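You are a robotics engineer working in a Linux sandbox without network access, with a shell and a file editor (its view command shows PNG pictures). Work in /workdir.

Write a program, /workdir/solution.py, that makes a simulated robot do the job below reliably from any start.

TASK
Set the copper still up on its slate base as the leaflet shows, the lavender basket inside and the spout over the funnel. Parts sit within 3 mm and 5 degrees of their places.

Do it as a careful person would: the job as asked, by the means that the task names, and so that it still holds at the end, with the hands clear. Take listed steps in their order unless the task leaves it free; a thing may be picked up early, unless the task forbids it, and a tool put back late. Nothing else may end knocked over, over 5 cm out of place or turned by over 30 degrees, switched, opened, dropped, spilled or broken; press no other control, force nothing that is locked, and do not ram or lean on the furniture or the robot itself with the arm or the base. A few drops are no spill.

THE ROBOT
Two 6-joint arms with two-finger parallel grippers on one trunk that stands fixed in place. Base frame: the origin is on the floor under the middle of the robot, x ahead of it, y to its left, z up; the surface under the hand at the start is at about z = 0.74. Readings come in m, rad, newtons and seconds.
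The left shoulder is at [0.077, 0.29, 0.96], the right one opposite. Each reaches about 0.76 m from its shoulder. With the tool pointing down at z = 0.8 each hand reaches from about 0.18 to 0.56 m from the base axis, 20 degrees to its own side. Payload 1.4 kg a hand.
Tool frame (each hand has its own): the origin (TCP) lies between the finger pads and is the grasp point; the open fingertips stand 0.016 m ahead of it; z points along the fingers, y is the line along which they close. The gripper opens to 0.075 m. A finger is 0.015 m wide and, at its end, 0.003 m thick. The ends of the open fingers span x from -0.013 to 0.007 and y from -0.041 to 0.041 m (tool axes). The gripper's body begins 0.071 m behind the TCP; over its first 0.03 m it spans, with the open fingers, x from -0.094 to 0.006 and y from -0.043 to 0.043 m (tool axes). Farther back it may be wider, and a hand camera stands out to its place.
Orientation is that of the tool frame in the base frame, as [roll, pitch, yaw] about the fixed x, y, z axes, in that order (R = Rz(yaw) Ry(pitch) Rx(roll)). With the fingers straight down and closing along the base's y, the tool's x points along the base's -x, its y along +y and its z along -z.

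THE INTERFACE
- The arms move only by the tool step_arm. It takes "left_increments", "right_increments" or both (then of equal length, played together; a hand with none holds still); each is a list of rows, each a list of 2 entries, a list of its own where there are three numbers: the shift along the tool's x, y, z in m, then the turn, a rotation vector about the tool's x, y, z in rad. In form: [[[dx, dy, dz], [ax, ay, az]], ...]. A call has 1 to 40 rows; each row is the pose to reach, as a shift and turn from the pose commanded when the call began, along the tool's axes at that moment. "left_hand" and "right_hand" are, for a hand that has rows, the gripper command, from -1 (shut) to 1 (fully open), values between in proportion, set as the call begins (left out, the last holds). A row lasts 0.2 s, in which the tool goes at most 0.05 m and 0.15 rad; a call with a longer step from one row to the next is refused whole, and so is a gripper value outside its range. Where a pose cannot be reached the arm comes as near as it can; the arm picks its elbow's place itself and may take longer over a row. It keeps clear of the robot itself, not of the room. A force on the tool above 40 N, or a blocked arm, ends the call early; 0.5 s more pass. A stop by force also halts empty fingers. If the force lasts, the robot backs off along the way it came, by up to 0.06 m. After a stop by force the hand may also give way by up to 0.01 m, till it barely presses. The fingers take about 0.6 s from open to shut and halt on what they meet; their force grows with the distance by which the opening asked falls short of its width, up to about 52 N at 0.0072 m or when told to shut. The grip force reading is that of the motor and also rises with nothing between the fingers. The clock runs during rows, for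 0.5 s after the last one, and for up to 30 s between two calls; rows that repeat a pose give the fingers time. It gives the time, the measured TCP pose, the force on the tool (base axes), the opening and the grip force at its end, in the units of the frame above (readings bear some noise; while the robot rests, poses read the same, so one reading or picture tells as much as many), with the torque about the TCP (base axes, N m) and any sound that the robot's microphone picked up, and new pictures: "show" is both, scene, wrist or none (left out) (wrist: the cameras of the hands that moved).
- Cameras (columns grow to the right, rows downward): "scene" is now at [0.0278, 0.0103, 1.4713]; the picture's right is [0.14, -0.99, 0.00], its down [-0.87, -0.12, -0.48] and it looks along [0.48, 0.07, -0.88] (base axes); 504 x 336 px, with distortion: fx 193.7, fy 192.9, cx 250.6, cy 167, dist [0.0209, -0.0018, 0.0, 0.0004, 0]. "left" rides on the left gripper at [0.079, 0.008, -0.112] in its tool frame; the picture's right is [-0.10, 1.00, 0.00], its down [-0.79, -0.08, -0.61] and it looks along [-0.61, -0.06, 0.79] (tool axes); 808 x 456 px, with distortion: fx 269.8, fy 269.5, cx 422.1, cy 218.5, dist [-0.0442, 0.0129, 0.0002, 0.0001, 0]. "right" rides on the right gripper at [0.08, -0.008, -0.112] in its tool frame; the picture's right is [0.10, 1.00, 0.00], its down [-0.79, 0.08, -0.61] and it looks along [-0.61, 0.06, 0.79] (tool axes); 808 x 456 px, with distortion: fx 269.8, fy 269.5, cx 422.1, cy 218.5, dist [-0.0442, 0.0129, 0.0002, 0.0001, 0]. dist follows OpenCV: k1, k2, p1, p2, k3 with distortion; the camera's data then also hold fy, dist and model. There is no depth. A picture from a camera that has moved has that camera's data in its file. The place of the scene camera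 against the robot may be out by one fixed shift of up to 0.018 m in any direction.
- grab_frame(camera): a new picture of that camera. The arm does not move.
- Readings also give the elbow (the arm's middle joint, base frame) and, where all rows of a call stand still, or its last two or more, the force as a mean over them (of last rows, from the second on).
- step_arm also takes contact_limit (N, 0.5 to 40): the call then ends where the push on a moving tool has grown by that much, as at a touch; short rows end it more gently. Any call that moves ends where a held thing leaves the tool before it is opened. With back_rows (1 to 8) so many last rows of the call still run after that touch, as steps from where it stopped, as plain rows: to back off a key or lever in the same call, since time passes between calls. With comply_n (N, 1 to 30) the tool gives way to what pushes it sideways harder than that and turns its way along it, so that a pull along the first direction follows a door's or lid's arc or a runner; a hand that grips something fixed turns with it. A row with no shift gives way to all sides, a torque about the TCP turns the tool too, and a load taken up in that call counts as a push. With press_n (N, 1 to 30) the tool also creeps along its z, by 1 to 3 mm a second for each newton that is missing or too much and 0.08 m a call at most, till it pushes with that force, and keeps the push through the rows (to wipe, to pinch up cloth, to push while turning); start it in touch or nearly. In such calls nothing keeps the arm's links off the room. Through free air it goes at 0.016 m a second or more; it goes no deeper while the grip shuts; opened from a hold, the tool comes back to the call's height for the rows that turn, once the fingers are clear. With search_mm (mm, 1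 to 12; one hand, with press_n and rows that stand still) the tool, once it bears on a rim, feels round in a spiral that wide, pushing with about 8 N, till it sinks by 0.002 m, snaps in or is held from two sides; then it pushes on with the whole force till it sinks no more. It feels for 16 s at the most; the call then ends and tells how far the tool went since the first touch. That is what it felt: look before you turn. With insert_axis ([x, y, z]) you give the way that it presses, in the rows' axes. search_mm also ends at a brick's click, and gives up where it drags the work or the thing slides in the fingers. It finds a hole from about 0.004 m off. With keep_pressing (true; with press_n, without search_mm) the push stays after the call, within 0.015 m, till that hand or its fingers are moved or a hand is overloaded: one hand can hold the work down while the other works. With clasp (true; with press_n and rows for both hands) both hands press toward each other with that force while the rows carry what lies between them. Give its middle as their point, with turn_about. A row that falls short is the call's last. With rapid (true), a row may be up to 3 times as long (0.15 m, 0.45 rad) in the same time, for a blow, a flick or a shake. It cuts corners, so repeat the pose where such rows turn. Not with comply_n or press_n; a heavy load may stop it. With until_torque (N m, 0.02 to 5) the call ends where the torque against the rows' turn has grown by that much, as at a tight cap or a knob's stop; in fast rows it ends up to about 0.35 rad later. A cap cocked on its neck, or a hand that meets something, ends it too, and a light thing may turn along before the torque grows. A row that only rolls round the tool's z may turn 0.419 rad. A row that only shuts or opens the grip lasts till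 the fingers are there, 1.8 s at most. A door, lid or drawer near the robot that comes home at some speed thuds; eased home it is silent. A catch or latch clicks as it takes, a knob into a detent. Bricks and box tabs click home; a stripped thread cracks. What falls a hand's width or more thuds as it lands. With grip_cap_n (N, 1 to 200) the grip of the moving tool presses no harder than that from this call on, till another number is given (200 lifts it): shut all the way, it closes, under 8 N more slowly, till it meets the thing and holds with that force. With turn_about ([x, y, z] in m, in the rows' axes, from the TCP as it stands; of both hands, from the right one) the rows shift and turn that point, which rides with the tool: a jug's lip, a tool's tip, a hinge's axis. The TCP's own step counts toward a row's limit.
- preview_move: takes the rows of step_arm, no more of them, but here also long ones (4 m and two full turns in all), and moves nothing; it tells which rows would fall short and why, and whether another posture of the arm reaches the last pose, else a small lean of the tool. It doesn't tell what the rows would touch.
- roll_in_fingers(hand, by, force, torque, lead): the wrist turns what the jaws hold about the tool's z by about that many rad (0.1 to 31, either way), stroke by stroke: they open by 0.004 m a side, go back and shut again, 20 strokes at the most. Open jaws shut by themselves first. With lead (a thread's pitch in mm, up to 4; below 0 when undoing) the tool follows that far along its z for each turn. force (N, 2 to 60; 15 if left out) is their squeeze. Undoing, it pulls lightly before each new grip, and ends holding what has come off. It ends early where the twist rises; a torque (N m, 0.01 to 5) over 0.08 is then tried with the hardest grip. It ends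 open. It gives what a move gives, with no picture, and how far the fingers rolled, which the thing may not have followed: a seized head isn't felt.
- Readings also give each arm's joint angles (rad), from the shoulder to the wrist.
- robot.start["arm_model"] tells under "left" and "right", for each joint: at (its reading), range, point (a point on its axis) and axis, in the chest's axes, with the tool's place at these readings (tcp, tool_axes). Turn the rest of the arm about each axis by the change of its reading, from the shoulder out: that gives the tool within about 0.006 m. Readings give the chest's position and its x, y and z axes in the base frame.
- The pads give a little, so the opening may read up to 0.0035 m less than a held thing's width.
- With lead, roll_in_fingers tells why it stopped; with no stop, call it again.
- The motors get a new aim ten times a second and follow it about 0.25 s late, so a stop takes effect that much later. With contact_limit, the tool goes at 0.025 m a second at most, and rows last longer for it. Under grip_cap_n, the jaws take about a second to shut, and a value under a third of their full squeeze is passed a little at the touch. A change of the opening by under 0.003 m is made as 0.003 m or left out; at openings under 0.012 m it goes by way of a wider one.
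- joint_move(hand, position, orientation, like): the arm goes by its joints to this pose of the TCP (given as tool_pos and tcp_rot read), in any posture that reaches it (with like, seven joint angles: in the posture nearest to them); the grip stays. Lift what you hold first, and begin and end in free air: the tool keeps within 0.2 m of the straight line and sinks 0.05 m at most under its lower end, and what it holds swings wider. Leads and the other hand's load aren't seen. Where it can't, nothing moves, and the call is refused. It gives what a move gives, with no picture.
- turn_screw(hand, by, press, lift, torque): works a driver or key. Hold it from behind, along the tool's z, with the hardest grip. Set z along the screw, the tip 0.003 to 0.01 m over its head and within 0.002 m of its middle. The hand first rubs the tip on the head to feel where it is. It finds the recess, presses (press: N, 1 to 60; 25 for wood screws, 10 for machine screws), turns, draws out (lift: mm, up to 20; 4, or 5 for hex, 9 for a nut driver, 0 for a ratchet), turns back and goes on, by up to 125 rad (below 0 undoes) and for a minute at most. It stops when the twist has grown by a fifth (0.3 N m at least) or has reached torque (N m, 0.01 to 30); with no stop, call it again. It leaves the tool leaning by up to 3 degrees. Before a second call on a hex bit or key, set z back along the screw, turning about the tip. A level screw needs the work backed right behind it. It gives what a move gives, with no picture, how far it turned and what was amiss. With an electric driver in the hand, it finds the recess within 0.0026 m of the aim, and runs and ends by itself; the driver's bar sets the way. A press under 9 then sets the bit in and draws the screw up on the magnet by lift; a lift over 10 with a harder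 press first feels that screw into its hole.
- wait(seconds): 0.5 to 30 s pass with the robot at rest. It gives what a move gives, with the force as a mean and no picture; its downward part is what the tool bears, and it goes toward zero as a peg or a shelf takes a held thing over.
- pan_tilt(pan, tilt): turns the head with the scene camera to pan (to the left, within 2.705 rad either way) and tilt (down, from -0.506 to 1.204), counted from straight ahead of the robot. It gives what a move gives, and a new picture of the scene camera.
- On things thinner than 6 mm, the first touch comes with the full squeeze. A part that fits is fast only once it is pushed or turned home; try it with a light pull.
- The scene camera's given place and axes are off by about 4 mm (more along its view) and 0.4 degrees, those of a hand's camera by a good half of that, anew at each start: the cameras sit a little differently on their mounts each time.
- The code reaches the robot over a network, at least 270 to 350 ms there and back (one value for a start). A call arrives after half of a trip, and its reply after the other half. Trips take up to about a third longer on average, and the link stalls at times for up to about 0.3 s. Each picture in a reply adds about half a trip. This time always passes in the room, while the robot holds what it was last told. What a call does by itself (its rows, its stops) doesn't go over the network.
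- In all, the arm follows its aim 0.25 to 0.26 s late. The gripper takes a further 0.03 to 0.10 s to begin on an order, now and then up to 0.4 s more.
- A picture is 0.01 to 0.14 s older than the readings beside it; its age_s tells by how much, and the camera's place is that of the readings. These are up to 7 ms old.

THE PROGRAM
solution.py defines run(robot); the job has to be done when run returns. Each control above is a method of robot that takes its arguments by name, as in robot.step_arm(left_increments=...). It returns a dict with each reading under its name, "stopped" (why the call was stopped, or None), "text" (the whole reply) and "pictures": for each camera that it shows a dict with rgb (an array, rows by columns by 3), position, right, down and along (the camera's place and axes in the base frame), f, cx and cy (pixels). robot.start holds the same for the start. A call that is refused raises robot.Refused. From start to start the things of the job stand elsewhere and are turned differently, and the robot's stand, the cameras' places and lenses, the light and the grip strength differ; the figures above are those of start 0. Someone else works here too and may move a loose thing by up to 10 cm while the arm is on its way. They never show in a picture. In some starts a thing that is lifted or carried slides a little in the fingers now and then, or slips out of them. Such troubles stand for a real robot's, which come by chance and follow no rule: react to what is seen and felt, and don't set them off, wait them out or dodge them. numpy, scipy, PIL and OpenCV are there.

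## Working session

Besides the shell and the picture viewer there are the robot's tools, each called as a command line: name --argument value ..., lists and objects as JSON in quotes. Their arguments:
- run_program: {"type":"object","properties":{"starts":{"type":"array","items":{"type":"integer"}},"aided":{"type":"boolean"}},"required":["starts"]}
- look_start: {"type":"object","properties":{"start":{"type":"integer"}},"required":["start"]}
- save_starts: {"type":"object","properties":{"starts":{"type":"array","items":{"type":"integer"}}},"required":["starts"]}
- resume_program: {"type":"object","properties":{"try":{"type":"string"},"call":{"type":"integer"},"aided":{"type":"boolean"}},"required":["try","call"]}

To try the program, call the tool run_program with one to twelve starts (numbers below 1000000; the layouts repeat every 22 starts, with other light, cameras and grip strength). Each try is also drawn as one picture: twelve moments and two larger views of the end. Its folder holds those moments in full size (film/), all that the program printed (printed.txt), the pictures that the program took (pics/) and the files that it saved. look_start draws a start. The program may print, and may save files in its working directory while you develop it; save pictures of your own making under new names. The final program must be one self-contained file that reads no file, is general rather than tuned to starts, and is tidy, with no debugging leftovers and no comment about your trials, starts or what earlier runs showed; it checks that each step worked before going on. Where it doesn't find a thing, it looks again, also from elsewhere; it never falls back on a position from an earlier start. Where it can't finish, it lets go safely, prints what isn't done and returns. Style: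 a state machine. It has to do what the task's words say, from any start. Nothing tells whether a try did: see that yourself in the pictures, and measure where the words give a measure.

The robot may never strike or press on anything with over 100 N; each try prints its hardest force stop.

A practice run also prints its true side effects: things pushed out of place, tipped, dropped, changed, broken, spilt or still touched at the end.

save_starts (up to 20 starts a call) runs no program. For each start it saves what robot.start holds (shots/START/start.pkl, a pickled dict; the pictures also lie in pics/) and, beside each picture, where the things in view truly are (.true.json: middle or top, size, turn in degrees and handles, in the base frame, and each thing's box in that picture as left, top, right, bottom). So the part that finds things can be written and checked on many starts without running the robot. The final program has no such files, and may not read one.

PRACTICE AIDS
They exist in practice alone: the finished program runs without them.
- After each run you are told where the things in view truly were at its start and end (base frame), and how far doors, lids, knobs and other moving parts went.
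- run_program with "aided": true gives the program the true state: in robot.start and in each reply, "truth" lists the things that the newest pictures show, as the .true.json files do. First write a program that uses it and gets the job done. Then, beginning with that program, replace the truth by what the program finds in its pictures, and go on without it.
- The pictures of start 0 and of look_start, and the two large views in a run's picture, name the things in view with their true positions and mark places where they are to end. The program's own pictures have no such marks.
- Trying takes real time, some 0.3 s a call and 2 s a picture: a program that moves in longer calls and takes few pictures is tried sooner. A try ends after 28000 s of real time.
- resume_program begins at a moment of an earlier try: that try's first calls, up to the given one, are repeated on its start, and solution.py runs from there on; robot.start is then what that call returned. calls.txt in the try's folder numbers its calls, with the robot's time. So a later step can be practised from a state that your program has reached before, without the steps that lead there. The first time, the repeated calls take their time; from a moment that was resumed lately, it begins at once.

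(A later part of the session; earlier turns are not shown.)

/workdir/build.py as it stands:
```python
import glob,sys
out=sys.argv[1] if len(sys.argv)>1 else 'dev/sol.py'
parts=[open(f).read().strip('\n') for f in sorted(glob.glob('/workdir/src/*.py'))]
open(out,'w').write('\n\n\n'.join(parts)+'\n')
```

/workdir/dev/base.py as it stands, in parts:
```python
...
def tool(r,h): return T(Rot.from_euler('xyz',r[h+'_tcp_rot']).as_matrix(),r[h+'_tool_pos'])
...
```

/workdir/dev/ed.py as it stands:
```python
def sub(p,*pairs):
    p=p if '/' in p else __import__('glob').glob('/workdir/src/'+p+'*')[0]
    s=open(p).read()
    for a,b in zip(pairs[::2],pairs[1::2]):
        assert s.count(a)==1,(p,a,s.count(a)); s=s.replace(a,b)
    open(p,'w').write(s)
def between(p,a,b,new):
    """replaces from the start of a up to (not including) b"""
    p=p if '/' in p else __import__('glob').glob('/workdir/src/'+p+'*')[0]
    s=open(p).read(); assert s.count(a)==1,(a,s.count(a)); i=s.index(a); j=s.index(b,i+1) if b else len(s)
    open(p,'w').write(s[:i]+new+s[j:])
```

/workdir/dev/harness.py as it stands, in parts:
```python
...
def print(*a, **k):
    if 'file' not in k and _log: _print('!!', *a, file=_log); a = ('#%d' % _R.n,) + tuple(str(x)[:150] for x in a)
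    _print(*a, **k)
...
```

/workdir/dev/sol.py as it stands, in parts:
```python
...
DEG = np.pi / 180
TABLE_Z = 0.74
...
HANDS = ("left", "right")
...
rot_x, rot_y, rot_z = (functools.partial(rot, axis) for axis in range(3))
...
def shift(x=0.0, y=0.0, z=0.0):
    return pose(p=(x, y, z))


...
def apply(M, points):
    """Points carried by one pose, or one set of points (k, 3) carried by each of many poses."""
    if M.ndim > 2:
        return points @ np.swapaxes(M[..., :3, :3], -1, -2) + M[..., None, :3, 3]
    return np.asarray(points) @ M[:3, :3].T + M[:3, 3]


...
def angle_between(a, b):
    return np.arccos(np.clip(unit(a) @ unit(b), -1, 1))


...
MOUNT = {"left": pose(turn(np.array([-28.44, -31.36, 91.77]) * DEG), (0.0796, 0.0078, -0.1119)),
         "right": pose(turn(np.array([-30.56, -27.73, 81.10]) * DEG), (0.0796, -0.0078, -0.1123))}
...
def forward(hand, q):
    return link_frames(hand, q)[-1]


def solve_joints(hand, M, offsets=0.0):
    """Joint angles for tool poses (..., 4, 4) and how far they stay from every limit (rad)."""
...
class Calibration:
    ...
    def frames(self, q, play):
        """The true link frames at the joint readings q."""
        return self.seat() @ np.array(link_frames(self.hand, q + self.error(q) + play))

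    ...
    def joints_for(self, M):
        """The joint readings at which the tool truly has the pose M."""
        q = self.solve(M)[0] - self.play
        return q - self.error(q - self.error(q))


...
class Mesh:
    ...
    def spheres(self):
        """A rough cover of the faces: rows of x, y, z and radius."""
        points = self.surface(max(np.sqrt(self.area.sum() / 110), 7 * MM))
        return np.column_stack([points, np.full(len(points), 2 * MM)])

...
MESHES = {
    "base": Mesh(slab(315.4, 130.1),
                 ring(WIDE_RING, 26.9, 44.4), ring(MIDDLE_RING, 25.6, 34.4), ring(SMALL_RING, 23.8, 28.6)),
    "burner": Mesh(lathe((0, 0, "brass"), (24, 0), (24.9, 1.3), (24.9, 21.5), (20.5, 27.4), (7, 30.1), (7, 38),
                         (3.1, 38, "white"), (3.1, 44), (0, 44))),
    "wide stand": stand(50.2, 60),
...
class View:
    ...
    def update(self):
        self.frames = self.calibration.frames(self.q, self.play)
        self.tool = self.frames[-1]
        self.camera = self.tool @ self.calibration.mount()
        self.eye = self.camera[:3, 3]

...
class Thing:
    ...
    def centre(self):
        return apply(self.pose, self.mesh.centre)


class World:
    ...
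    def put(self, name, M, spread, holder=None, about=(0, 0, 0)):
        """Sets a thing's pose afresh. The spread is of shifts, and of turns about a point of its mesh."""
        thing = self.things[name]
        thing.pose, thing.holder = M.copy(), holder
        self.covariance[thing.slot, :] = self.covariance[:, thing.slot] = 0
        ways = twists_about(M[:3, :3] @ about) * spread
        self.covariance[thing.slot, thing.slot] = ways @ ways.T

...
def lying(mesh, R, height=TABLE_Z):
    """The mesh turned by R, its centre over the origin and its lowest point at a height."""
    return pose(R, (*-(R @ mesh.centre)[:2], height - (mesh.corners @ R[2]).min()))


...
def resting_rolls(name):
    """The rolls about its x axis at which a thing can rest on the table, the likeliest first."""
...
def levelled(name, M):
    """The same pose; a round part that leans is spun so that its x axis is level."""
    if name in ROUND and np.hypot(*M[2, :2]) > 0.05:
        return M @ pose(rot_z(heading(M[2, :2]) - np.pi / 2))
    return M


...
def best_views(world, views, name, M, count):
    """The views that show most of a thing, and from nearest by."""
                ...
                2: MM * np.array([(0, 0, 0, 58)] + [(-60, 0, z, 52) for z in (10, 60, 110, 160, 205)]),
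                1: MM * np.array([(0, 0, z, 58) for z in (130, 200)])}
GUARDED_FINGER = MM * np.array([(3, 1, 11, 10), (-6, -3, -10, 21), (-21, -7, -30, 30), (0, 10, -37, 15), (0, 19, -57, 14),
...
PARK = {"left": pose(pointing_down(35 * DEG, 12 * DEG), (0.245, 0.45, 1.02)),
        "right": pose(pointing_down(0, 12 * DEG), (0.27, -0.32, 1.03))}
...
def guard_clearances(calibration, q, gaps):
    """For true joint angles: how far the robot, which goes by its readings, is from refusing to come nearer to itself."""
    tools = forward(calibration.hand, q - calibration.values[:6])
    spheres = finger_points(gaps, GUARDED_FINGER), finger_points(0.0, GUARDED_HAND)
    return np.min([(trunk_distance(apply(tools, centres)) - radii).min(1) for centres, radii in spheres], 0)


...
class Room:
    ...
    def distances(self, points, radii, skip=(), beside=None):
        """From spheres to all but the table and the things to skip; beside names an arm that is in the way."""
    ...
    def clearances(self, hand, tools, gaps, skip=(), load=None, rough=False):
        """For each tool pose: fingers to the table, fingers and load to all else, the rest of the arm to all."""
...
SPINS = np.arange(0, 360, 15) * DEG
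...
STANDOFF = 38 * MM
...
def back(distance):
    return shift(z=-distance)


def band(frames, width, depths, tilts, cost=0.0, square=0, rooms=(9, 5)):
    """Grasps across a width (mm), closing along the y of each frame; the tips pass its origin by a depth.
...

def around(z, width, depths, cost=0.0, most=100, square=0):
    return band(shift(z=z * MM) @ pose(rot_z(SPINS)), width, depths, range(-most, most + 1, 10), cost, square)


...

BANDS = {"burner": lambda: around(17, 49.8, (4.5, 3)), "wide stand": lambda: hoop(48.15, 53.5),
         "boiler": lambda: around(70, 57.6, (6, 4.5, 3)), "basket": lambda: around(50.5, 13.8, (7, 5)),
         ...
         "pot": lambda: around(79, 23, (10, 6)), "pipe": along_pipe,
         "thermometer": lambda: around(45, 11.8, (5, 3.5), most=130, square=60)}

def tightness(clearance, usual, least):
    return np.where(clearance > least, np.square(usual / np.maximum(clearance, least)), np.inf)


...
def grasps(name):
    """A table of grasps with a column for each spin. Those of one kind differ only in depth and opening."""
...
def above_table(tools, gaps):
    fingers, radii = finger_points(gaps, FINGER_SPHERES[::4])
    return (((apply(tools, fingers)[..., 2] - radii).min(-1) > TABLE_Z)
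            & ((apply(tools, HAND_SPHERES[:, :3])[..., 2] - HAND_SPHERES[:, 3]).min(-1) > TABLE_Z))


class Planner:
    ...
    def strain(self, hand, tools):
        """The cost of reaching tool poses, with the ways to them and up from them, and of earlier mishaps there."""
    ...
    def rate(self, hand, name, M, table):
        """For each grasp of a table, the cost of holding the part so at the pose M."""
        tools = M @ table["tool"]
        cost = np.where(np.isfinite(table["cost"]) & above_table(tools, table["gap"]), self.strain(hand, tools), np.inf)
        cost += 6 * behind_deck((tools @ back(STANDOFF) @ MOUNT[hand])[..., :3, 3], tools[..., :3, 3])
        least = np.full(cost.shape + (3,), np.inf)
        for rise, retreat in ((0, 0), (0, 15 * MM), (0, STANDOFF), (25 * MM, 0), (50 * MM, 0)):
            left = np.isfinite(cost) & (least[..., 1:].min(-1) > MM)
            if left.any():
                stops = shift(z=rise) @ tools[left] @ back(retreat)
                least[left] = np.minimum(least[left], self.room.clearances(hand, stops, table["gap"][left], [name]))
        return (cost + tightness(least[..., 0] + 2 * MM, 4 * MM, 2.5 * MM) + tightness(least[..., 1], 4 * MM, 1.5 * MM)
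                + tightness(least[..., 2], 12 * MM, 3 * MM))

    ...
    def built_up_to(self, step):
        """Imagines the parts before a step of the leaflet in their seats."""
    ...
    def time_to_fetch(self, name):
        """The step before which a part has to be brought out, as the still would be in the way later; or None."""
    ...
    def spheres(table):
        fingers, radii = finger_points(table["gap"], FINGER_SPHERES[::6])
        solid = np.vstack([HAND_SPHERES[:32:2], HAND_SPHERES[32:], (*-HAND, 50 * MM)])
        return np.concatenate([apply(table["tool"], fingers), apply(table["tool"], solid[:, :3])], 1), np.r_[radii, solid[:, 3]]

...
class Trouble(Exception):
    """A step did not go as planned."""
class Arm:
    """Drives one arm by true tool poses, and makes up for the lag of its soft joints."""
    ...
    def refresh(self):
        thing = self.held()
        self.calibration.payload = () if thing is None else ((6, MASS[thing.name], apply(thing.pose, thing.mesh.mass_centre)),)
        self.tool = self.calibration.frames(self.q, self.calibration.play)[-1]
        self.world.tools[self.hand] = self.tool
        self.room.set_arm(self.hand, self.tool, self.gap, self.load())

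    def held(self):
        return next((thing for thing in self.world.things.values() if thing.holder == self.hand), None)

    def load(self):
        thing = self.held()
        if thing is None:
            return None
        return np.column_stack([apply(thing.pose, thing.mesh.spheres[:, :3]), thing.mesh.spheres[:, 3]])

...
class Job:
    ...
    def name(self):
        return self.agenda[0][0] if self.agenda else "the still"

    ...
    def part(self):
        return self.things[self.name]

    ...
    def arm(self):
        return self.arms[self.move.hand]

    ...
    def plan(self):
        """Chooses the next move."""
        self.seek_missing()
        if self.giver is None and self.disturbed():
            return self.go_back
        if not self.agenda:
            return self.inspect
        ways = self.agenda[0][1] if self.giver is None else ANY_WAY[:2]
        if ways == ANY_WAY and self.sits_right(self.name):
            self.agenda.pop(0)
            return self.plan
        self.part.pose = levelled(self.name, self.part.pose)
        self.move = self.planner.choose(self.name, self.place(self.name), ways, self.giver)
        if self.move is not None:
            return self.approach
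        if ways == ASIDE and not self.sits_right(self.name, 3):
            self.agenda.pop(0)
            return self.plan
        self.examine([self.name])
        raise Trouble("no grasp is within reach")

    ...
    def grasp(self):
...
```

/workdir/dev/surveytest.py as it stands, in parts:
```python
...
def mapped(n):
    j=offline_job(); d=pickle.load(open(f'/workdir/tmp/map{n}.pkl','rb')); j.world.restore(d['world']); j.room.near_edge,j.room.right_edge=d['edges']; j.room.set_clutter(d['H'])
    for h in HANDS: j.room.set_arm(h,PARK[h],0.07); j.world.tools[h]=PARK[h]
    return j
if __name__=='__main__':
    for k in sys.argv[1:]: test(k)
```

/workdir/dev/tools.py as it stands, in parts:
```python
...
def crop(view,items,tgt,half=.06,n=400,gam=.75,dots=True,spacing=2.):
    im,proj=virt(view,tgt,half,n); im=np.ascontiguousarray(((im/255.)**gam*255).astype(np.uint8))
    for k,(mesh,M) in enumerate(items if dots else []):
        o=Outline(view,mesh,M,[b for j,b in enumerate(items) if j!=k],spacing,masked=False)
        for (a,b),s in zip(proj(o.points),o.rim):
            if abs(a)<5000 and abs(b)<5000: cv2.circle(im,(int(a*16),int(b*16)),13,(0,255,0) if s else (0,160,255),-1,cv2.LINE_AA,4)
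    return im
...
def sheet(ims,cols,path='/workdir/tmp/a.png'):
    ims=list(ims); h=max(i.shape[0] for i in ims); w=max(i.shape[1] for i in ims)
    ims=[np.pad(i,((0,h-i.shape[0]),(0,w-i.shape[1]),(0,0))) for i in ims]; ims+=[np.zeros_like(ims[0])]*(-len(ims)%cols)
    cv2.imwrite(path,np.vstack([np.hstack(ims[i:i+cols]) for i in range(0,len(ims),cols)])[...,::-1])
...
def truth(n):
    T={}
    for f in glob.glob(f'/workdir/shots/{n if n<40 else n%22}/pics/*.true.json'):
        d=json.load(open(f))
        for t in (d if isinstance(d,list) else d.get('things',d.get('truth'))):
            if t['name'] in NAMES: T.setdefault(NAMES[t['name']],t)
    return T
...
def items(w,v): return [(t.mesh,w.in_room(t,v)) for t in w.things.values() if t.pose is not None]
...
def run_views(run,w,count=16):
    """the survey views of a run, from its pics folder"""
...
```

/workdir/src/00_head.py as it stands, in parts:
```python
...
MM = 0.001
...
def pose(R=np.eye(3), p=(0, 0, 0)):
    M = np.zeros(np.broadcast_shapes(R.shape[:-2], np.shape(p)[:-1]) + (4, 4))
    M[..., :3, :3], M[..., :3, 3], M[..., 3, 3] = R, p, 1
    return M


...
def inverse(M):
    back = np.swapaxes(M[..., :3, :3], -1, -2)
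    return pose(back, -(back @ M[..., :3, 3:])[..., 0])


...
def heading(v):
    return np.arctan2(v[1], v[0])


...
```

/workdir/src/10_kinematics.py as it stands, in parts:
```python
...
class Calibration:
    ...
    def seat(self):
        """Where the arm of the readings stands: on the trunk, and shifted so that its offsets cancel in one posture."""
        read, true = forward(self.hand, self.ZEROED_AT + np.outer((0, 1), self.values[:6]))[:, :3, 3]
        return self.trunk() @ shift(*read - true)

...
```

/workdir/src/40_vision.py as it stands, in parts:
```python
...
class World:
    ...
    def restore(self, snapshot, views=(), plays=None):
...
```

```bash
cd /workdir && cat > dev/fake.py <<'E'
"""The state machine on an ideal robot with perfect sight. fake.py MAP[:seed[:pdrop[:pmove]]] ..."""
from surveytest import *
import sol
Arm.FRICTION=Arm.FRICTION*0; Arm.GIVE=Arm.GIVE*0
class FArm(Arm):
    def __init__(s,job,hand):
        s.job,s.room,s.world,s.hand=job,job.room,job.world,hand; s.calibration=s.world.arms[hand]; s.q=s.calibration.joints_for(PARK[hand]); s.command=forward(hand,s.q); s.gap=.075; s.drag,s.bias=np.zeros((2,6)); s.picture=None; s.refresh()
    def send(s,poses,picture=False,gap=None):
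        j=s.job; j.calls+=1; j.rows+=len(poses)
        if gap is not None: s.gap=j.move.grasp['width'] if gap==0 else min(gap,.075)
        q,m=solve_joints(s.hand,poses); g=guard_clearances(s.calibration,q+s.calibration.values[:6],np.full(len(q),s.gap))
        if m.min()<0 or g.min()<0: j.log.append('(%s margin %.2f guard %.0f)'%(j.st,m.min(),g.min()*1e3))
        if j.st in('approach','carry','plan','inspect','recover','lift') and len(poses)>3:
            T=np.array([s.calibration.frames(a,0)[-1] for a in q[1:]]); c=s.room.clearances(s.hand,T,s.gap,[j.name],s.load())
            if c[:,1:].min()<0: j.log.append('(%s HIT %.0f)'%(j.st,c[:,1:].min()*1e3))
        s.command=poses[-1]; s.q=q[-1]; s.refresh()
        if j.st=='carry' and s.held() is not None and j.rng.random()<j.pdrop and j.drops<2:
            j.drops+=1; n=s.held().name; k=j.rng.integers(len(poses)); at=(poses[k]@s.held().pose)[:3,3]
            j.truth[n]=j.random_rest(n,at,.06,True); s.gap=0.; raise Trouble('dropped at %s roll %.0f'%(j.truth[n][:2,3].round(2),angle_between(j.truth[n][:3,2],Z)/DEG))
class FJob(Job):
    def __init__(s,n,seed=0,pdrop=0,pmove=0):
        o=mapped(n); s.__dict__.update(o.__dict__); s.agenda=None; s.setbacks=collections.Counter(); s.move=s.giver=None; s.last_view=None; s.lowerings=0
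        s.calls=s.rows=s.drops=s.moves=0; s.log=[]; s.truth={}; s.rng=np.random.default_rng(seed); s.pdrop,s.pmove=pdrop,pmove; s.st=''
        s.arms={h:FArm(s,h) for h in HANDS}
    def random_rest(s,n,at,r,tumble):
        mesh=MESHES[n]
        for k in range(3000):
            rolls=resting_rolls(n)[:2 if n=='funnel' else 9]
            if tumble: M=shift(*at[:2]+s.rng.normal(0,r*(.6+k/300),2))@lying(mesh,rot_z(s.rng.uniform(0,6.3))@rot_x(rolls[0] if s.rng.random()<.5 else s.rng.choice(rolls)))
            else: M=shift(*s.rng.uniform(-.07,.07,2))@s.things[n].pose
            P=apply(M,mesh.spheres[:,:3]); c=apply(M,mesh.centre)
            if s.room.distances(P,0,[n]).min()>(.004 if tumble else .012) and c[0]>s.room.near_edge+.02 and c[1]>s.room.right_edge+.02: return M
        return s.things[n].pose
    def observe(s,arm,retake=True):
        for n,M in list(s.truth.items()):
            if s.things[n].pose is not None and s.things[n].holder is None: s.missing[n]=s.things[n].centre()
        return type('V',(),dict(eye=(arm.tool@MOUNT[arm.hand])[:3,3]))
    def seek(s,name):
        s.world.put(name,s.truth.pop(name),[.001]*6); del s.missing[name]
    def enter(s,state):
        s.st=state.__name__; t0=time.time()
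        if s.st=='approach':
            m=s.move; s.log.append('%s:%s%s%.0f'%(s.name[:4],m.hand[0],{'seat':'','table':'T','air':'A'}[m.onto],m.cost))
            if s.giver is None and s.rng.random()<s.pmove and s.moves<2 and apply(s.part.pose,s.part.mesh.corners)[:,2].min()<TABLE_Z+.003:
                s.moves+=1; s.truth[s.name]=s.random_rest(s.name,None,0,False); s.log.append('moved to %s'%s.truth[s.name][:2,3].round(2))
        r=super().enter(state)
        if time.time()-t0>25: s.log.append('(%s %.0fs)'%(s.st,time.time()-t0))
        return r
def play(key,verbose=False):
    a=key.split(':'); j=FJob(int(a[0]),*[f(x) for f,x in zip((int,float,float),a[1:])]); t0=time.time()
    sol.print=lambda t: j.log.append('!'+t.split(': ',1)[-1])
    state=j.take_stock
    while state is not None: state=j.enter(state)
    L=[x for x in j.log if verbose or x[0] in '!(m' or 'T' in x or 'A' in x or float(x.split(':')[1].lstrip('lrTA'))>6]
    L=[k+(' x%d'%n if n>1 else '') for k,n in ((k,len(list(g))) for k,g in itertools.groupby(L))]
    print(key,'%d calls %.0fs'%(j.calls,time.time()-t0),' '.join(L)[:900],flush=True); return j
if __name__=='__main__':
    for k in sys.argv[1:]: play(k)
E
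cat > fk <<'E'
#!/bin/bash
cd /workdir; python build.py; printf '%s\n' "$@" | xargs -P2 -n1 ./py dev/fake.py
E
chmod +x fk; cat py; ./fk 0 1 2 3 4 6 8 11 13 15 17 19 21 31
```

```text
#!/bin/bash
export PYTHONPATH=/workdir/dev:$PYTHONPATH
export OMP_NUM_THREADS=1 OPENBLAS_NUM_THREADS=1
cd /workdir; exec python "$@"
1 129 calls 16s (approach HIT -7) tall:r7 !the right arm finds no free way x11 !pot, pipe, thermometer
6 115 calls 10s (approach HIT -2) x2 tall:r11 (approach HIT -2) !the right arm finds no free way x11 !tall stand, pot, pipe, thermometerTraceback (most recent call last):
  File "/workdir/dev/fake.py", line 58, in <module>
    for k in sys.argv[1:]: play(k)
                           ~~~~^^^
  File "/workdir/dev/fake.py", line 53, in play
    while state is not None: state=j.enter(state)
                                   ~~~~~~~^^^^^^^
  File "/workdir/dev/fake.py", line 46, in enter
    r=super().enter(state)
  File "/workdir/dev/sol.py", line 1866, in enter
    return state()
  File "/workdir/dev/sol.py", line 2263, in inspect
    self.examine(["funnel", "flask"], [self.last_view])
    ~~~~~~~~~~~~^^^^^^^^^^^^^^^^^^^^^^^^^^^^^^^^^^^^^^^
  File "/workdir/dev/sol.py", line 1931, in examine
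    return self.look_at(places, np.ones(len(places)), earlier)
           ~~~~~~~~~~~~^^^^^^^^^^^^^^^^^^^^^^^^^^^^^^^^^^^^^^^
  File "/workdir/dev/sol.py", line 1920, in look_at
    worth, tool = self.planner.lookout(arm.hand, places, weights, arm.gap, arm.load(), earlier)
                  ~~~~~~~~~~~~~~~~~~~~^^^^^^^^^^^^^^^^^^^^^^^^^^^^^^^^^^^^^^^^^^^^^^^^^^^^^^^^^
  File "/workdir/dev/sol.py", line 1625, in lookout
    worth *= 1 - np.exp(-np.square((cameras[:, :3, 3] - view.eye) / 0.12).sum(1, keepdims=True))
                                                        ^^^^^^^^
AttributeError: 'NoneType' object has no attribute 'eye'
Traceback (most recent call last):
  File "/workdir/dev/fake.py", line 58, in <module>
    for k in sys.argv[1:]: play(k)
                           ~~~~^^^
  File "/workdir/dev/fake.py", line 53, in play
    while state is not None: state=j.enter(state)
                                   ~~~~~~~^^^^^^^
  File "/workdir/dev/fake.py", line 46, in enter
    r=super().enter(state)
  File "/workdir/dev/sol.py", line 1866, in enter
    return state()
  File "/workdir/dev/sol.py", line 2263, in inspect
    self.examine(["funnel", "flask"], [self.last_view])
    ~~~~~~~~~~~~^^^^^^^^^^^^^^^^^^^^^^^^^^^^^^^^^^^^^^^
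  File "/workdir/dev/sol.py", line 1931, in examine
    return self.look_at(places, np.ones(len(places)), earlier)
           ~~~~~~~~~~~~^^^^^^^^^^^^^^^^^^^^^^^^^^^^^^^^^^^^^^^
  File "/workdir/dev/sol.py", line 1920, in look_at
    worth, tool = self.planner.lookout(arm.hand, places, weights, arm.gap, arm.load(), earlier)
                  ~~~~~~~~~~~~~~~~~~~~^^^^^^^^^^^^^^^^^^^^^^^^^^^^^^^^^^^^^^^^^^^^^^^^^^^^^^^^^
  File "/workdir/dev/sol.py", line 1625, in lookout
    worth *= 1 - np.exp(-np.square((cameras[:, :3, 3] - view.eye) / 0.12).sum(1, keepdims=True))
                                                        ^^^^^^^^
AttributeError: 'NoneType' object has no attribute 'eye'
Traceback (most recent call last):
  File "/workdir/dev/fake.py", line 58, in <module>
    for k in sys.argv[1:]: play(k)
                           ~~~~^^^
  File "/workdir/dev/fake.py", line 53, in play
    while state is not None: state=j.enter(state)
                                   ~~~~~~~^^^^^^^
  File "/workdir/dev/fake.py", line 46, in enter
    r=super().enter(state)
  File "/workdir/dev/sol.py", line 1866, in enter
    return state()
  File "/workdir/dev/sol.py", line 2263, in inspect
    self.examine(["funnel", "flask"], [self.last_view])
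    ~~~~~~~~~~~~^^^^^^^^^^^^^^^^^^^^^^^^^^^^^^^^^^^^^^^
  File "/workdir/dev/sol.py", line 1931, in examine
    return self.look_at(places, np.ones(len(places)), earlier)
           ~~~~~~~~~~~~^^^^^^^^^^^^^^^^^^^^^^^^^^^^^^^^^^^^^^^
  File "/workdir/dev/sol.py", line 1920, in look_at
    worth, tool = self.planner.lookout(arm.hand, places, weights, arm.gap, arm.load(), earlier)
                  ~~~~~~~~~~~~~~~~~~~~^^^^^^^^^^^^^^^^^^^^^^^^^^^^^^^^^^^^^^^^^^^^^^^^^^^^^^^^^
  File "/workdir/dev/sol.py", line 1625, in lookout
    worth *= 1 - np.exp(-np.square((cameras[:, :3, 3] - view.eye) / 0.12).sum(1, keepdims=True))
                                                        ^^^^^^^^
AttributeError: 'NoneType' object has no attribute 'eye'
Traceback (most recent call last):
  File "/workdir/dev/fake.py", line 58, in <module>
    for k in sys.argv[1:]: play(k)
                           ~~~~^^^
  File "/workdir/dev/fake.py", line 53, in play
    while state is not None: state=j.enter(state)
                                   ~~~~~~~^^^^^^^
  File "/workdir/dev/fake.py", line 46, in enter
    r=super().enter(state)
  File "/workdir/dev/sol.py", line 1866, in enter
    return state()
  File "/workdir/dev/sol.py", line 2263, in inspect
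    self.examine(["funnel", "flask"], [self.last_view])
    ~~~~~~~~~~~~^^^^^^^^^^^^^^^^^^^^^^^^^^^^^^^^^^^^^^^
  File "/workdir/dev/sol.py", line 1931, in examine
    return self.look_at(places, np.ones(len(places)), earlier)
           ~~~~~~~~~~~~^^^^^^^^^^^^^^^^^^^^^^^^^^^^^^^^^^^^^^^
  File "/workdir/dev/sol.py", line 1920, in look_at
    worth, tool = self.planner.lookout(arm.hand, places, weights, arm.gap, arm.load(), earlier)
                  ~~~~~~~~~~~~~~~~~~~~^^^^^^^^^^^^^^^^^^^^^^^^^^^^^^^^^^^^^^^^^^^^^^^^^^^^^^^^^
  File "/workdir/dev/sol.py", line 1625, in lookout
    worth *= 1 - np.exp(-np.square((cameras[:, :3, 3] - view.eye) / 0.12).sum(1, keepdims=True))
                                                        ^^^^^^^^
AttributeError: 'NoneType' object has no attribute 'eye'
Traceback (most recent call last):
  File "/workdir/dev/fake.py", line 58, in <module>
    for k in sys.argv[1:]: play(k)
                           ~~~~^^^
  File "/workdir/dev/fake.py", line 53, in play
    while state is not None: state=j.enter(state)
                                   ~~~~~~~^^^^^^^
  File "/workdir/dev/fake.py", line 46, in enter
    r=super().enter(state)
  File "/workdir/dev/sol.py", line 1866, in enter
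    return state()
  File "/workdir/dev/sol.py", line 2263, in inspect
    self.examine(["funnel", "flask"], [self.last_view])
    ~~~~~~~~~~~~^^^^^^^^^^^^^^^^^^^^^^^^^^^^^^^^^^^^^^^
  File "/workdir/dev/sol.py", line 1931, in examine
    return self.look_at(places, np.ones(len(places)), earlier)
           ~~~~~~~~~~~~^^^^^^^^^^^^^^^^^^^^^^^^^^^^^^^^^^^^^^^
  File "/workdir/dev/sol.py", line 1920, in look_at
    worth, tool = self.planner.lookout(arm.hand, places, weights, arm.gap, arm.load(), earlier)
                  ~~~~~~~~~~~~~~~~~~~~^^^^^^^^^^^^^^^^^^^^^^^^^^^^^^^^^^^^^^^^^^^^^^^^^^^^^^^^^
  File "/workdir/dev/sol.py", line 1625, in lookout
    worth *= 1 - np.exp(-np.square((cameras[:, :3, 3] - view.eye) / 0.12).sum(1, keepdims=True))
                                                        ^^^^^^^^
AttributeError: 'NoneType' object has no attribute 'eye'
Traceback (most recent call last):
  File "/workdir/dev/fake.py", line 58, in <module>
    for k in sys.argv[1:]: play(k)
                           ~~~~^^^
  File "/workdir/dev/fake.py", line 53, in play
    while state is not None: state=j.enter(state)
                                   ~~~~~~~^^^^^^^
  File "/workdir/dev/fake.py", line 46, in enter
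    r=super().enter(state)
  File "/workdir/dev/sol.py", line 1866, in enter
    return state()
  File "/workdir/dev/sol.py", line 2263, in inspect
    self.examine(["funnel", "flask"], [self.last_view])
    ~~~~~~~~~~~~^^^^^^^^^^^^^^^^^^^^^^^^^^^^^^^^^^^^^^^
  File "/workdir/dev/sol.py", line 1931, in examine
    return self.look_at(places, np.ones(len(places)), earlier)
           ~~~~~~~~~~~~^^^^^^^^^^^^^^^^^^^^^^^^^^^^^^^^^^^^^^^
  File "/workdir/dev/sol.py", line 1920, in look_at
    worth, tool = self.planner.lookout(arm.hand, places, weights, arm.gap, arm.load(), earlier)
                  ~~~~~~~~~~~~~~~~~~~~^^^^^^^^^^^^^^^^^^^^^^^^^^^^^^^^^^^^^^^^^^^^^^^^^^^^^^^^^
  File "/workdir/dev/sol.py", line 1625, in lookout
    worth *= 1 - np.exp(-np.square((cameras[:, :3, 3] - view.eye) / 0.12).sum(1, keepdims=True))
                                                        ^^^^^^^^
AttributeError: 'NoneType' object has no attribute 'eye'
Traceback (most recent call last):
  File "/workdir/dev/fake.py", line 58, in <module>
    for k in sys.argv[1:]: play(k)
                           ~~~~^^^
  File "/workdir/dev/fake.py", line 53, in play
    while state is not None: state=j.enter(state)
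                                   ~~~~~~~^^^^^^^
  File "/workdir/dev/fake.py", line 46, in enter
    r=super().enter(state)
  File "/workdir/dev/sol.py", line 1866, in enter
    return state()
  File "/workdir/dev/sol.py", line 2263, in inspect
    self.examine(["funnel", "flask"], [self.last_view])
    ~~~~~~~~~~~~^^^^^^^^^^^^^^^^^^^^^^^^^^^^^^^^^^^^^^^
  File "/workdir/dev/sol.py", line 1931, in examine
    return self.look_at(places, np.ones(len(places)), earlier)
           ~~~~~~~~~~~~^^^^^^^^^^^^^^^^^^^^^^^^^^^^^^^^^^^^^^^
  File "/workdir/dev/sol.py", line 1920, in look_at
    worth, tool = self.planner.lookout(arm.hand, places, weights, arm.gap, arm.load(), earlier)
                  ~~~~~~~~~~~~~~~~~~~~^^^^^^^^^^^^^^^^^^^^^^^^^^^^^^^^^^^^^^^^^^^^^^^^^^^^^^^^^
  File "/workdir/dev/sol.py", line 1625, in lookout
    worth *= 1 - np.exp(-np.square((cameras[:, :3, 3] - view.eye) / 0.12).sum(1, keepdims=True))
                                                        ^^^^^^^^
AttributeError: 'NoneType' object has no attribute 'eye'
Traceback (most recent call last):
  File "/workdir/dev/fake.py", line 58, in <module>
    for k in sys.argv[1:]: play(k)
                           ~~~~^^^
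  File "/workdir/dev/fake.py", line 53, in play
    while state is not None: state=j.enter(state)
                                   ~~~~~~~^^^^^^^
  File "/workdir/dev/fake.py", line 46, in enter
    r=super().enter(state)
  File "/workdir/dev/sol.py", line 1866, in enter
    return state()
  File "/workdir/dev/sol.py", line 2263, in inspect
    self.examine(["funnel", "flask"], [self.last_view])
    ~~~~~~~~~~~~^^^^^^^^^^^^^^^^^^^^^^^^^^^^^^^^^^^^^^^
  File "/workdir/dev/sol.py", line 1931, in examine
    return self.look_at(places, np.ones(len(places)), earlier)
           ~~~~~~~~~~~~^^^^^^^^^^^^^^^^^^^^^^^^^^^^^^^^^^^^^^^
  File "/workdir/dev/sol.py", line 1920, in look_at
    worth, tool = self.planner.lookout(arm.hand, places, weights, arm.gap, arm.load(), earlier)
                  ~~~~~~~~~~~~~~~~~~~~^^^^^^^^^^^^^^^^^^^^^^^^^^^^^^^^^^^^^^^^^^^^^^^^^^^^^^^^^
  File "/workdir/dev/sol.py", line 1625, in lookout
    worth *= 1 - np.exp(-np.square((cameras[:, :3, 3] - view.eye) / 0.12).sum(1, keepdims=True))
                                                        ^^^^^^^^
AttributeError: 'NoneType' object has no attribute 'eye'
Traceback (most recent call last):
  File "/workdir/dev/fake.py", line 58, in <module>
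    for k in sys.argv[1:]: play(k)
                           ~~~~^^^
  File "/workdir/dev/fake.py", line 53, in play
    while state is not None: state=j.enter(state)
                                   ~~~~~~~^^^^^^^
  File "/workdir/dev/fake.py", line 46, in enter
    r=super().enter(state)
  File "/workdir/dev/sol.py", line 1866, in enter
    return state()
  File "/workdir/dev/sol.py", line 2263, in inspect
    self.examine(["funnel", "flask"], [self.last_view])
    ~~~~~~~~~~~~^^^^^^^^^^^^^^^^^^^^^^^^^^^^^^^^^^^^^^^
  File "/workdir/dev/sol.py", line 1931, in examine
    return self.look_at(places, np.ones(len(places)), earlier)
           ~~~~~~~~~~~~^^^^^^^^^^^^^^^^^^^^^^^^^^^^^^^^^^^^^^^
  File "/workdir/dev/sol.py", line 1920, in look_at
    worth, tool = self.planner.lookout(arm.hand, places, weights, arm.gap, arm.load(), earlier)
                  ~~~~~~~~~~~~~~~~~~~~^^^^^^^^^^^^^^^^^^^^^^^^^^^^^^^^^^^^^^^^^^^^^^^^^^^^^^^^^
  File "/workdir/dev/sol.py", line 1625, in lookout
    worth *= 1 - np.exp(-np.square((cameras[:, :3, 3] - view.eye) / 0.12).sum(1, keepdims=True))
                                                        ^^^^^^^^
AttributeError: 'NoneType' object has no attribute 'eye'
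Traceback (most recent call last):
  File "/workdir/dev/fake.py", line 58, in <module>
    for k in sys.argv[1:]: play(k)
                           ~~~~^^^
  File "/workdir/dev/fake.py", line 53, in play
    while state is not None: state=j.enter(state)
                                   ~~~~~~~^^^^^^^
  File "/workdir/dev/fake.py", line 46, in enter
    r=super().enter(state)
  File "/workdir/dev/sol.py", line 1866, in enter
    return state()
  File "/workdir/dev/sol.py", line 2263, in inspect
    self.examine(["funnel", "flask"], [self.last_view])
    ~~~~~~~~~~~~^^^^^^^^^^^^^^^^^^^^^^^^^^^^^^^^^^^^^^^
  File "/workdir/dev/sol.py", line 1931, in examine
    return self.look_at(places, np.ones(len(places)), earlier)
           ~~~~~~~~~~~~^^^^^^^^^^^^^^^^^^^^^^^^^^^^^^^^^^^^^^^
  File "/workdir/dev/sol.py", line 1920, in look_at
    worth, tool = self.planner.lookout(arm.hand, places, weights, arm.gap, arm.load(), earlier)
                  ~~~~~~~~~~~~~~~~~~~~^^^^^^^^^^^^^^^^^^^^^^^^^^^^^^^^^^^^^^^^^^^^^^^^^^^^^^^^^
  File "/workdir/dev/sol.py", line 1625, in lookout
    worth *= 1 - np.exp(-np.square((cameras[:, :3, 3] - view.eye) / 0.12).sum(1, keepdims=True))
                                                        ^^^^^^^^
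AttributeError: 'NoneType' object has no attribute 'eye'
Traceback (most recent call last):
  File "/workdir/dev/fake.py", line 58, in <module>
    for k in sys.argv[1:]: play(k)
                           ~~~~^^^
  File "/workdir/dev/fake.py", line 53, in play
    while state is not None: state=j.enter(state)
                                   ~~~~~~~^^^^^^^
  File "/workdir/dev/fake.py", line 46, in enter
    r=super().enter(state)
  File "/workdir/dev/sol.py", line 1866, in enter
    return state()
  File "/workdir/dev/sol.py", line 2263, in inspect
    self.examine(["funnel", "flask"], [self.last_view])
    ~~~~~~~~~~~~^^^^^^^^^^^^^^^^^^^^^^^^^^^^^^^^^^^^^^^
  File "/workdir/dev/sol.py", line 1931, in examine
    return self.look_at(places, np.ones(len(places)), earlier)
           ~~~~~~~~~~~~^^^^^^^^^^^^^^^^^^^^^^^^^^^^^^^^^^^^^^^
  File "/workdir/dev/sol.py", line 1920, in look_at
    worth, tool = self.planner.lookout(arm.hand, places, weights, arm.gap, arm.load(), earlier)
                  ~~~~~~~~~~~~~~~~~~~~^^^^^^^^^^^^^^^^^^^^^^^^^^^^^^^^^^^^^^^^^^^^^^^^^^^^^^^^^
  File "/workdir/dev/sol.py", line 1625, in lookout
    worth *= 1 - np.exp(-np.square((cameras[:, :3, 3] - view.eye) / 0.12).sum(1, keepdims=True))
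                                                        ^^^^^^^^
AttributeError: 'NoneType' object has no attribute 'eye'
Traceback (most recent call last):
  File "/workdir/dev/fake.py", line 58, in <module>
    for k in sys.argv[1:]: play(k)
                           ~~~~^^^
  File "/workdir/dev/fake.py", line 53, in play
    while state is not None: state=j.enter(state)
                                   ~~~~~~~^^^^^^^
  File "/workdir/dev/fake.py", line 46, in enter
    r=super().enter(state)
  File "/workdir/dev/sol.py", line 1866, in enter
    return state()
  File "/workdir/dev/sol.py", line 2263, in inspect
    self.examine(["funnel", "flask"], [self.last_view])
    ~~~~~~~~~~~~^^^^^^^^^^^^^^^^^^^^^^^^^^^^^^^^^^^^^^^
  File "/workdir/dev/sol.py", line 1931, in examine
    return self.look_at(places, np.ones(len(places)), earlier)
           ~~~~~~~~~~~~^^^^^^^^^^^^^^^^^^^^^^^^^^^^^^^^^^^^^^^
  File "/workdir/dev/sol.py", line 1920, in look_at
    worth, tool = self.planner.lookout(arm.hand, places, weights, arm.gap, arm.load(), earlier)
                  ~~~~~~~~~~~~~~~~~~~~^^^^^^^^^^^^^^^^^^^^^^^^^^^^^^^^^^^^^^^^^^^^^^^^^^^^^^^^^
  File "/workdir/dev/sol.py", line 1625, in lookout
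    worth *= 1 - np.exp(-np.square((cameras[:, :3, 3] - view.eye) / 0.12).sum(1, keepdims=True))
                                                        ^^^^^^^^
AttributeError: 'NoneType' object has no attribute 'eye'
```

```bash
cd /workdir && cat > tmp/e.py <<'E'
from ed import *
sub('dev/fake.py',"        return type('V',(),dict(eye=(arm.tool@MOUNT[arm.hand])[:3,3]))","        s.last_view=type('V',(),dict(eye=(arm.tool@MOUNT[arm.hand])[:3,3])); return s.last_view",
"    for k in sys.argv[1:]: play(k)","""    for k in sys.argv[1:]:
        try: play(k)
        except Exception as e:
            import traceback; print(k,'CRASH',repr(e)[:100],[(f.name,f.lineno) for f in traceback.extract_tb(e.__traceback__)[-3:]])""")
E
./py tmp/e.py; ./fk 0 1 2 3 4 6 8 11 13 15 17 19 21 31 2>&1 | cut -c1-400
```

```text
1 129 calls 17s (approach HIT -7) tall:r7 !the right arm finds no free way x11 !pot, pipe, thermometer
0 149 calls 23s (approach HIT -3) x3 ther:rT15 (inspect HIT -3) (inspect HIT -2) x2 !The still is set up.
2 152 calls 19s (approach HIT -2) (approach HIT -3) (approach HIT -4) pot:rT17 (approach HIT -3) (approach HIT -2) (approach HIT -3) ther:r16 (inspect HIT -6) x2 !The still is set up.
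3 150 calls 22s (approach HIT -1) (approach HIT -0) (approach HIT -4) (approach HIT -3) (approach HIT -0) (approach HIT -2) ther:rT19 (inspect HIT -4) (inspect HIT -1) x2 !The still is set up.
4 137 calls 16s (approach HIT -1) (approach HIT -2) (approach HIT -7) funn:r11 (approach HIT -11) (approach HIT -1) (approach HIT -2) (approach HIT -8) (inspect HIT -10) !The still is set up.
6 115 calls 11s (approach HIT -2) x2 tall:r11 (approach HIT -2) !the right arm finds no free way x11 !tall stand, pot, pipe, thermometer
11 173 calls 23s (approach HIT -5) (approach HIT -6) (approach HIT -10) (approach HIT -13) (approach HIT -3) pot:rT11 (approach HIT -7) (approach HIT -10) pipe:rT15 ther:rT15 (inspect HIT -13) !The still is set up.
8 157 calls 29s (approach HIT -5) (approach HIT -4) (approach HIT -0) pipe:rT39 pipe:lA14 (approach HIT -3) x3 (lift HIT -3) (inspect HIT -2) x2 (inspect HIT -3) !The still is set up.
13 161 calls 19s (approach HIT -3) (approach HIT -4) x2 (approach HIT -6) (approach HIT -2) (approach HIT -5) x2 pipe:rT14 ther:rT17 (inspect HIT -6) !The still is set up.
15 150 calls 18s (approach HIT -3) (approach HIT -4) (approach HIT -8) (approach HIT -11) (approach HIT -3) ther:lT18 (approach HIT -5) (approach HIT -7) pipe:r10 (inspect HIT -11) (inspect HIT -3) (inspect HIT -4) !The still is set up.
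17 149 calls 15s (approach HIT -6) x2 (approach HIT -8) ther:lT18 (approach HIT -9) (approach HIT -4) (approach HIT -7) (approach HIT -8) (inspect HIT -9) !The still is set up.
19 145 calls 17s (approach HIT -0) (approach HIT -1) (approach HIT -7) pot:r7 pipe:rA28 pipe:l12 (approach HIT -0) (lift HIT -8) (approach HIT -1) (approach HIT -7) (inspect HIT -8) (inspect HIT -2) x2 !The still is set up.
31 163 calls 17s (approach HIT -0) x2 (approach HIT -8) (approach HIT -9) (approach HIT -0) (approach HIT -6) pot:rT14 ther:lT16 (approach HIT -9) (approach HIT -2) (inspect HIT -0) (inspect HIT -5) (inspect HIT -9) !The still is set up.
21 175 calls 24s (approach HIT -0) pipe:lT48 (approach HIT -1) (approach HIT -5) pipe:lA12 (approach HIT -9) (approach HIT -6) (lift HIT -2) ther:l7 (approach HIT -10) (approach HIT -2) !the left arm finds no free way x11 !
```

```bash
cd /workdir && cat > tmp/e.py <<'E'
from ed import *
sub('60',"1: MM * np.array([(0, 0, z, 58) for z in (130, 200)])}","1: MM * np.array([(0, 0, 200, 58)])}")
E
./py tmp/e.py; ./fk 0 1 2 3 4 6 8 11 13 15 17 19 21 31 2>&1 | cut -c1-300
```

```text
0 150 calls 16s ther:rT14 !The still is set up.
1 133 calls 20s !no grasp is within reach x11 !thermometer
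2 151 calls 15s pot:rT11 !The still is set up.
3 147 calls 17s ther:rT14 !The still is set up.
4 137 calls 13s funn:r10 !The still is set up.
6 162 calls 18s pot:rT12 pipe:rT13 !The still is set up.
8 144 calls 18s pipe:rA19 !The still is set up.
11 169 calls 23s pot:rT10 pipe:rA14 ther:rT14 !The still is set up.
13 161 calls 19s pipe:rT12 ther:rT15 !The still is set up.
15 150 calls 15s ther:lT17 !The still is set up.
17 148 calls 17s ther:lT17 !The still is set up.
19 144 calls 16s pipe:rA16 !The still is set up.
21 157 calls 23s pipe:lT47 pipe:lA10 !The still is set up.
31 149 calls 14s pot:rT13 !The still is set up.
```

```bash
cd /workdir && cat > tmp/p1.py <<'E'
from fake import *
def why(j,name,M=None):
    P=j.planner; table=grasps(name); M=j.things[name].pose if M is None else M
    for hand in HANDS:
        tools=M@table['tool']; ok=np.isfinite(table['cost'])&above_table(tools,table['gap']); n0=ok.sum()
        st=P.strain(hand,tools); ok&=np.isfinite(st); n1=ok.sum()
        least=np.min([j.room.clearances(hand,shift(z=a)@tools[ok]@back(b),table['gap'][ok],[name]) for a,b in ((0,0),(0,.015),(0,STANDOFF),(.025,0),(.05,0))],0) if n1 else np.zeros((0,3))
        c=table['cost']+P.rate(hand,name,M,table)
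        print(' ',hand,'above',n0,'reach',n1,'pass',(least>(.0005,.0015,.003)).sum(0),'all',np.isfinite(c).sum(),'best %.1f'%c.min())
if __name__=='__main__':
  for n,name in ((1,'thermometer'),(21,'pipe')):
    j=FJob(n); M=j.things[name].pose=levelled(name,j.things[name].pose); print(n,name,apply(M,MESHES[name].centre),'z',M[:3,2],'x',M[:3,0],'base',j.things['base'].pose[:2,3],'block',j.things['block'].pose[:2,3],heading(j.things['block'].pose[:3,0])/DEG)
    why(j,name); print(j.planner.time_to_fetch(name))
    with j.planner.built_up_to(name): why(j,name)
E
./py tmp/p1.py
```

```text
1 thermometer [ 0.46 -0.26  0.75] z [ 0.98 -0.15 -0.1 ] x [0.15 0.99 0.  ] base [ 0.35 -0.  ] block [ 0.42 -0.22] -179.85711133195815
  left above 88 reach 0 pass [0 0 0] all 0 best inf
  right above 88 reach 30 pass [12  0  8] all 0 best inf
None
  left above 88 reach 0 pass [0 0 0] all 0 best inf
  right above 88 reach 30 pass [12  4 30] all 0 best inf
21 pipe [0.66 0.05 0.75] z [ 1.    0.04 -0.01] x [-0.04  1.   -0.  ] base [0.51 0.06] block [ 0.52 -0.17] 179.97807441767642
  left above 1024 reach 13 pass [ 4 13 11] all 2 best 10.7
  right above 1024 reach 2 pass [0 2 0] all 0 best inf
boiler
  left above 1024 reach 13 pass [ 4 11  0] all 0 best inf
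  right above 1024 reach 2 pass [0 2 0] all 0 best inf
```

View /workdir/shots/1/pics/000_scene.png

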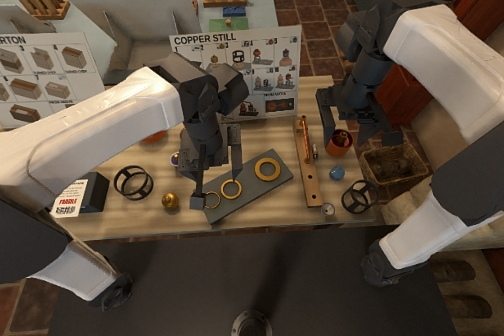

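```bash
cd /workdir && cat > tmp/v3.py <<'E'
from fake import *
ims=[]
for n,name,half in ((1,'thermometer',.09),(21,'pipe',.13)):
    j=FJob(n); w=j.world; V=run_views(f'013_start{n}',w); d=pickle.load(open(f'tmp/map{n}.pkl','rb')); w.restore(d['world'],V,d['plays']); t=w.things[name]
    for v in best_views(w,V,name,t.pose,2): ims.append(crop(v,items(w,v),t.centre(),half,400,spacing=4))
    print(inverse(w.things['block'].pose)@t.pose*1e3)
sheet(ims,4)
E
./py tmp/v3.py
```

```text
[[-157.32 -101.92 -982.27  -10.06]
 [-987.55   16.21  156.49   34.34]
 [  -0.02  994.66 -103.21   11.8 ]
 [   0.      0.      0.   1000.  ]]
[[  37.64  -14.39 -999.19 -140.18]
 [-999.29   -2.06  -37.62 -153.73]
 [  -1.52  999.89  -14.46   10.6 ]
 [   0.      0.      0.   1000.  ]]
```

View /workdir/tmp/a.png

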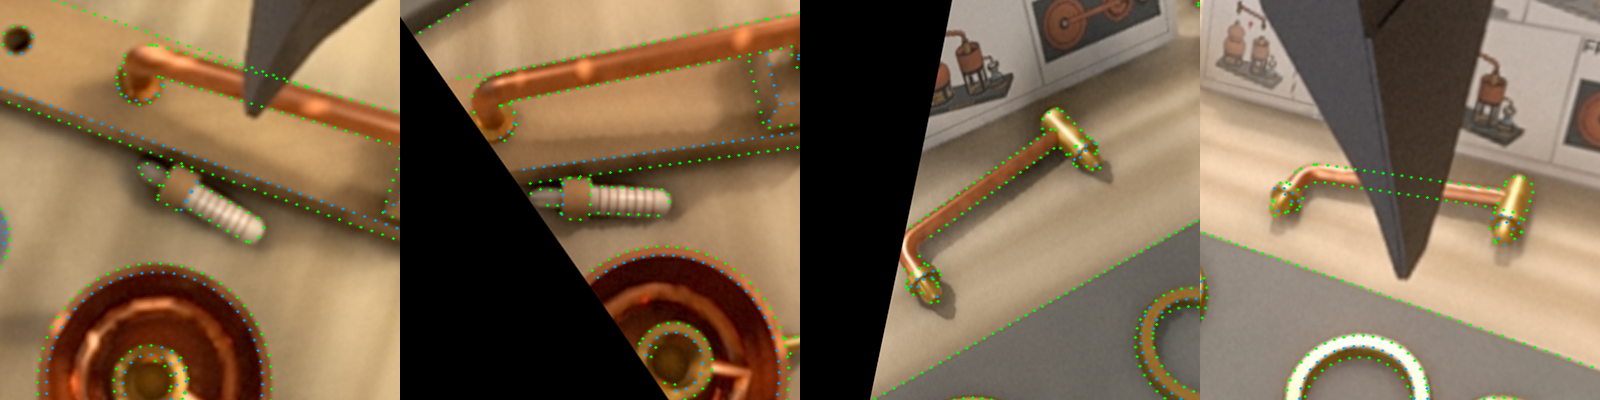

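```bash
cd /workdir && cat > tmp/e.py <<'E'
from ed import *
sub('65','''def around(z, width, depths, cost=0.0, most=100, square=0):
    return band(shift(z=z * MM) @ pose(rot_z(SPINS)), width, depths, range(-most, most + 1, 10), cost, square)
''','''def around(z, width, depths, cost=0.0, most=100, **options):
    return band(shift(z=z * MM) @ pose(rot_z(SPINS)), width, depths, range(-most, most + 1, 10), cost, **options)
''','''         "thermometer": lambda: around(45, 11.8, (5, 3.5), most=130, square=60)}''','''         "thermometer": along_thermometer}''',
'''BANDS = {''','''def along_thermometer():
    return [row for z, width, cost in ((45, 11.8, 0), (54, 11.8, 2), (20, 18.4, 4))
            for row in around(z, width, (5, 3.5), cost, 140, square=60, rooms=(9, 5, 3))]


BANDS = {''','tightness(least[..., 1], 4 * MM, 1.5 * MM)','tightness(least[..., 1], 4 * MM, 0.5 * MM)','tightness(least[..., 2], 12 * MM, 3 * MM)','tightness(least[..., 2], 12 * MM, 2 * MM)',
'(least[..., 1:].min(-1) > MM)','(least[..., 1:].min(-1) > 0)')
E
./py tmp/e.py; ./fk 1 $(for n in 0 1 2 3 4 6 8 11 13 15 17 19 21 31; do echo $n:1:.15:.15; done) 2>&1 | cut -c1-400
```

```text
0:1:.15:.15 156 calls 17s moved to [0.48 0.44] !things are not as they were moved to [0.4  0.33] !things are not as they were ther:rT14 !The still is set up.
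1 135 calls 19s ther:r7 !The still is set up.
2:1:.15:.15 157 calls 18s moved to [0.41 0.44] !things are not as they were moved to [0.44 0.35] !things are not as they were pot:rT11 !The still is set up.
1:1:.15:.15 141 calls 23s moved to [0.43 0.33] !things are not as they were moved to [0.42 0.26] !things are not as they were ther:r7 !The still is set up.
3:1:.15:.15 142 calls 17s moved to [0.38 0.43] !things are not as they were moved to [0.49 0.33] !things are not as they were ther:l9 !The still is set up.
4:1:.15:.15 152 calls 17s moved to [0.4  0.46] !things are not as they were moved to [0.44 0.47] !things are not as they were funn:r10 !dropped at [ 0.42 -0.05] roll 95 !The still is set up.
6:1:.15:.15 192 calls 24s moved to [0.48 0.21] !things are not as they were moved to [0.51 0.13] !things are not as they were pot:rT12 pipe:rT13 !dropped at [ 0.56 -0.08] roll 95 ther:r7 !the right arm finds no free way x10 !thermometer
8:1:.15:.15 150 calls 22s moved to [0.43 0.29] !things are not as they were moved to [0.4  0.19] !things are not as they were pipe:rA19 !The still is set up.
13:1:.15:.15 176 calls 24s moved to [0.44 0.39] !things are not as they were moved to [0.35 0.25] !things are not as they were pipe:rT12 ther:rT15 !dropped at [0.34 0.08] roll 95 !The still is set up.
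11:1:.15:.15 161 calls 27s moved to [0.4 0.4] !things are not as they were moved to [0.49 0.56] !things are not as they were pot:rT10 pipe:rA14 !The still is set up.
17:1:.15:.15 154 calls 19s moved to [0.38 0.34] !things are not as they were moved to [0.39 0.25] !things are not as they were ther:lT17 !The still is set up.
15:1:.15:.15 190 calls 38s moved to [0.29 0.42] !things are not as they were moved to [0.32 0.43] !things are not as they were ther:lT17 !dropped at [0.56 0.05] roll 91 pipe:lA12 !dropped at [0.38 0.23] roll 91 pipe:lA12 !The still is set up.
19:1:.15:.15 150 calls 18s moved to [0.37 0.35] !things are not as they were moved to [0.41 0.36] !things are not as they were pipe:rA16 !The still is set up.
31:1:.15:.15 155 calls 15s moved to [0.43 0.35] !things are not as they were moved to [0.61 0.03] !things are not as they were pot:rT13 !The still is set up.
21:1:.15:.15 163 calls 23s moved to [0.52 0.38] !things are not as they were pipe:lT47 moved to [0.67 0.42] !things are not as they were pipe:lA10 !The still is set up.
```

```bash
cd /workdir
./mk
```

```text
{}
```

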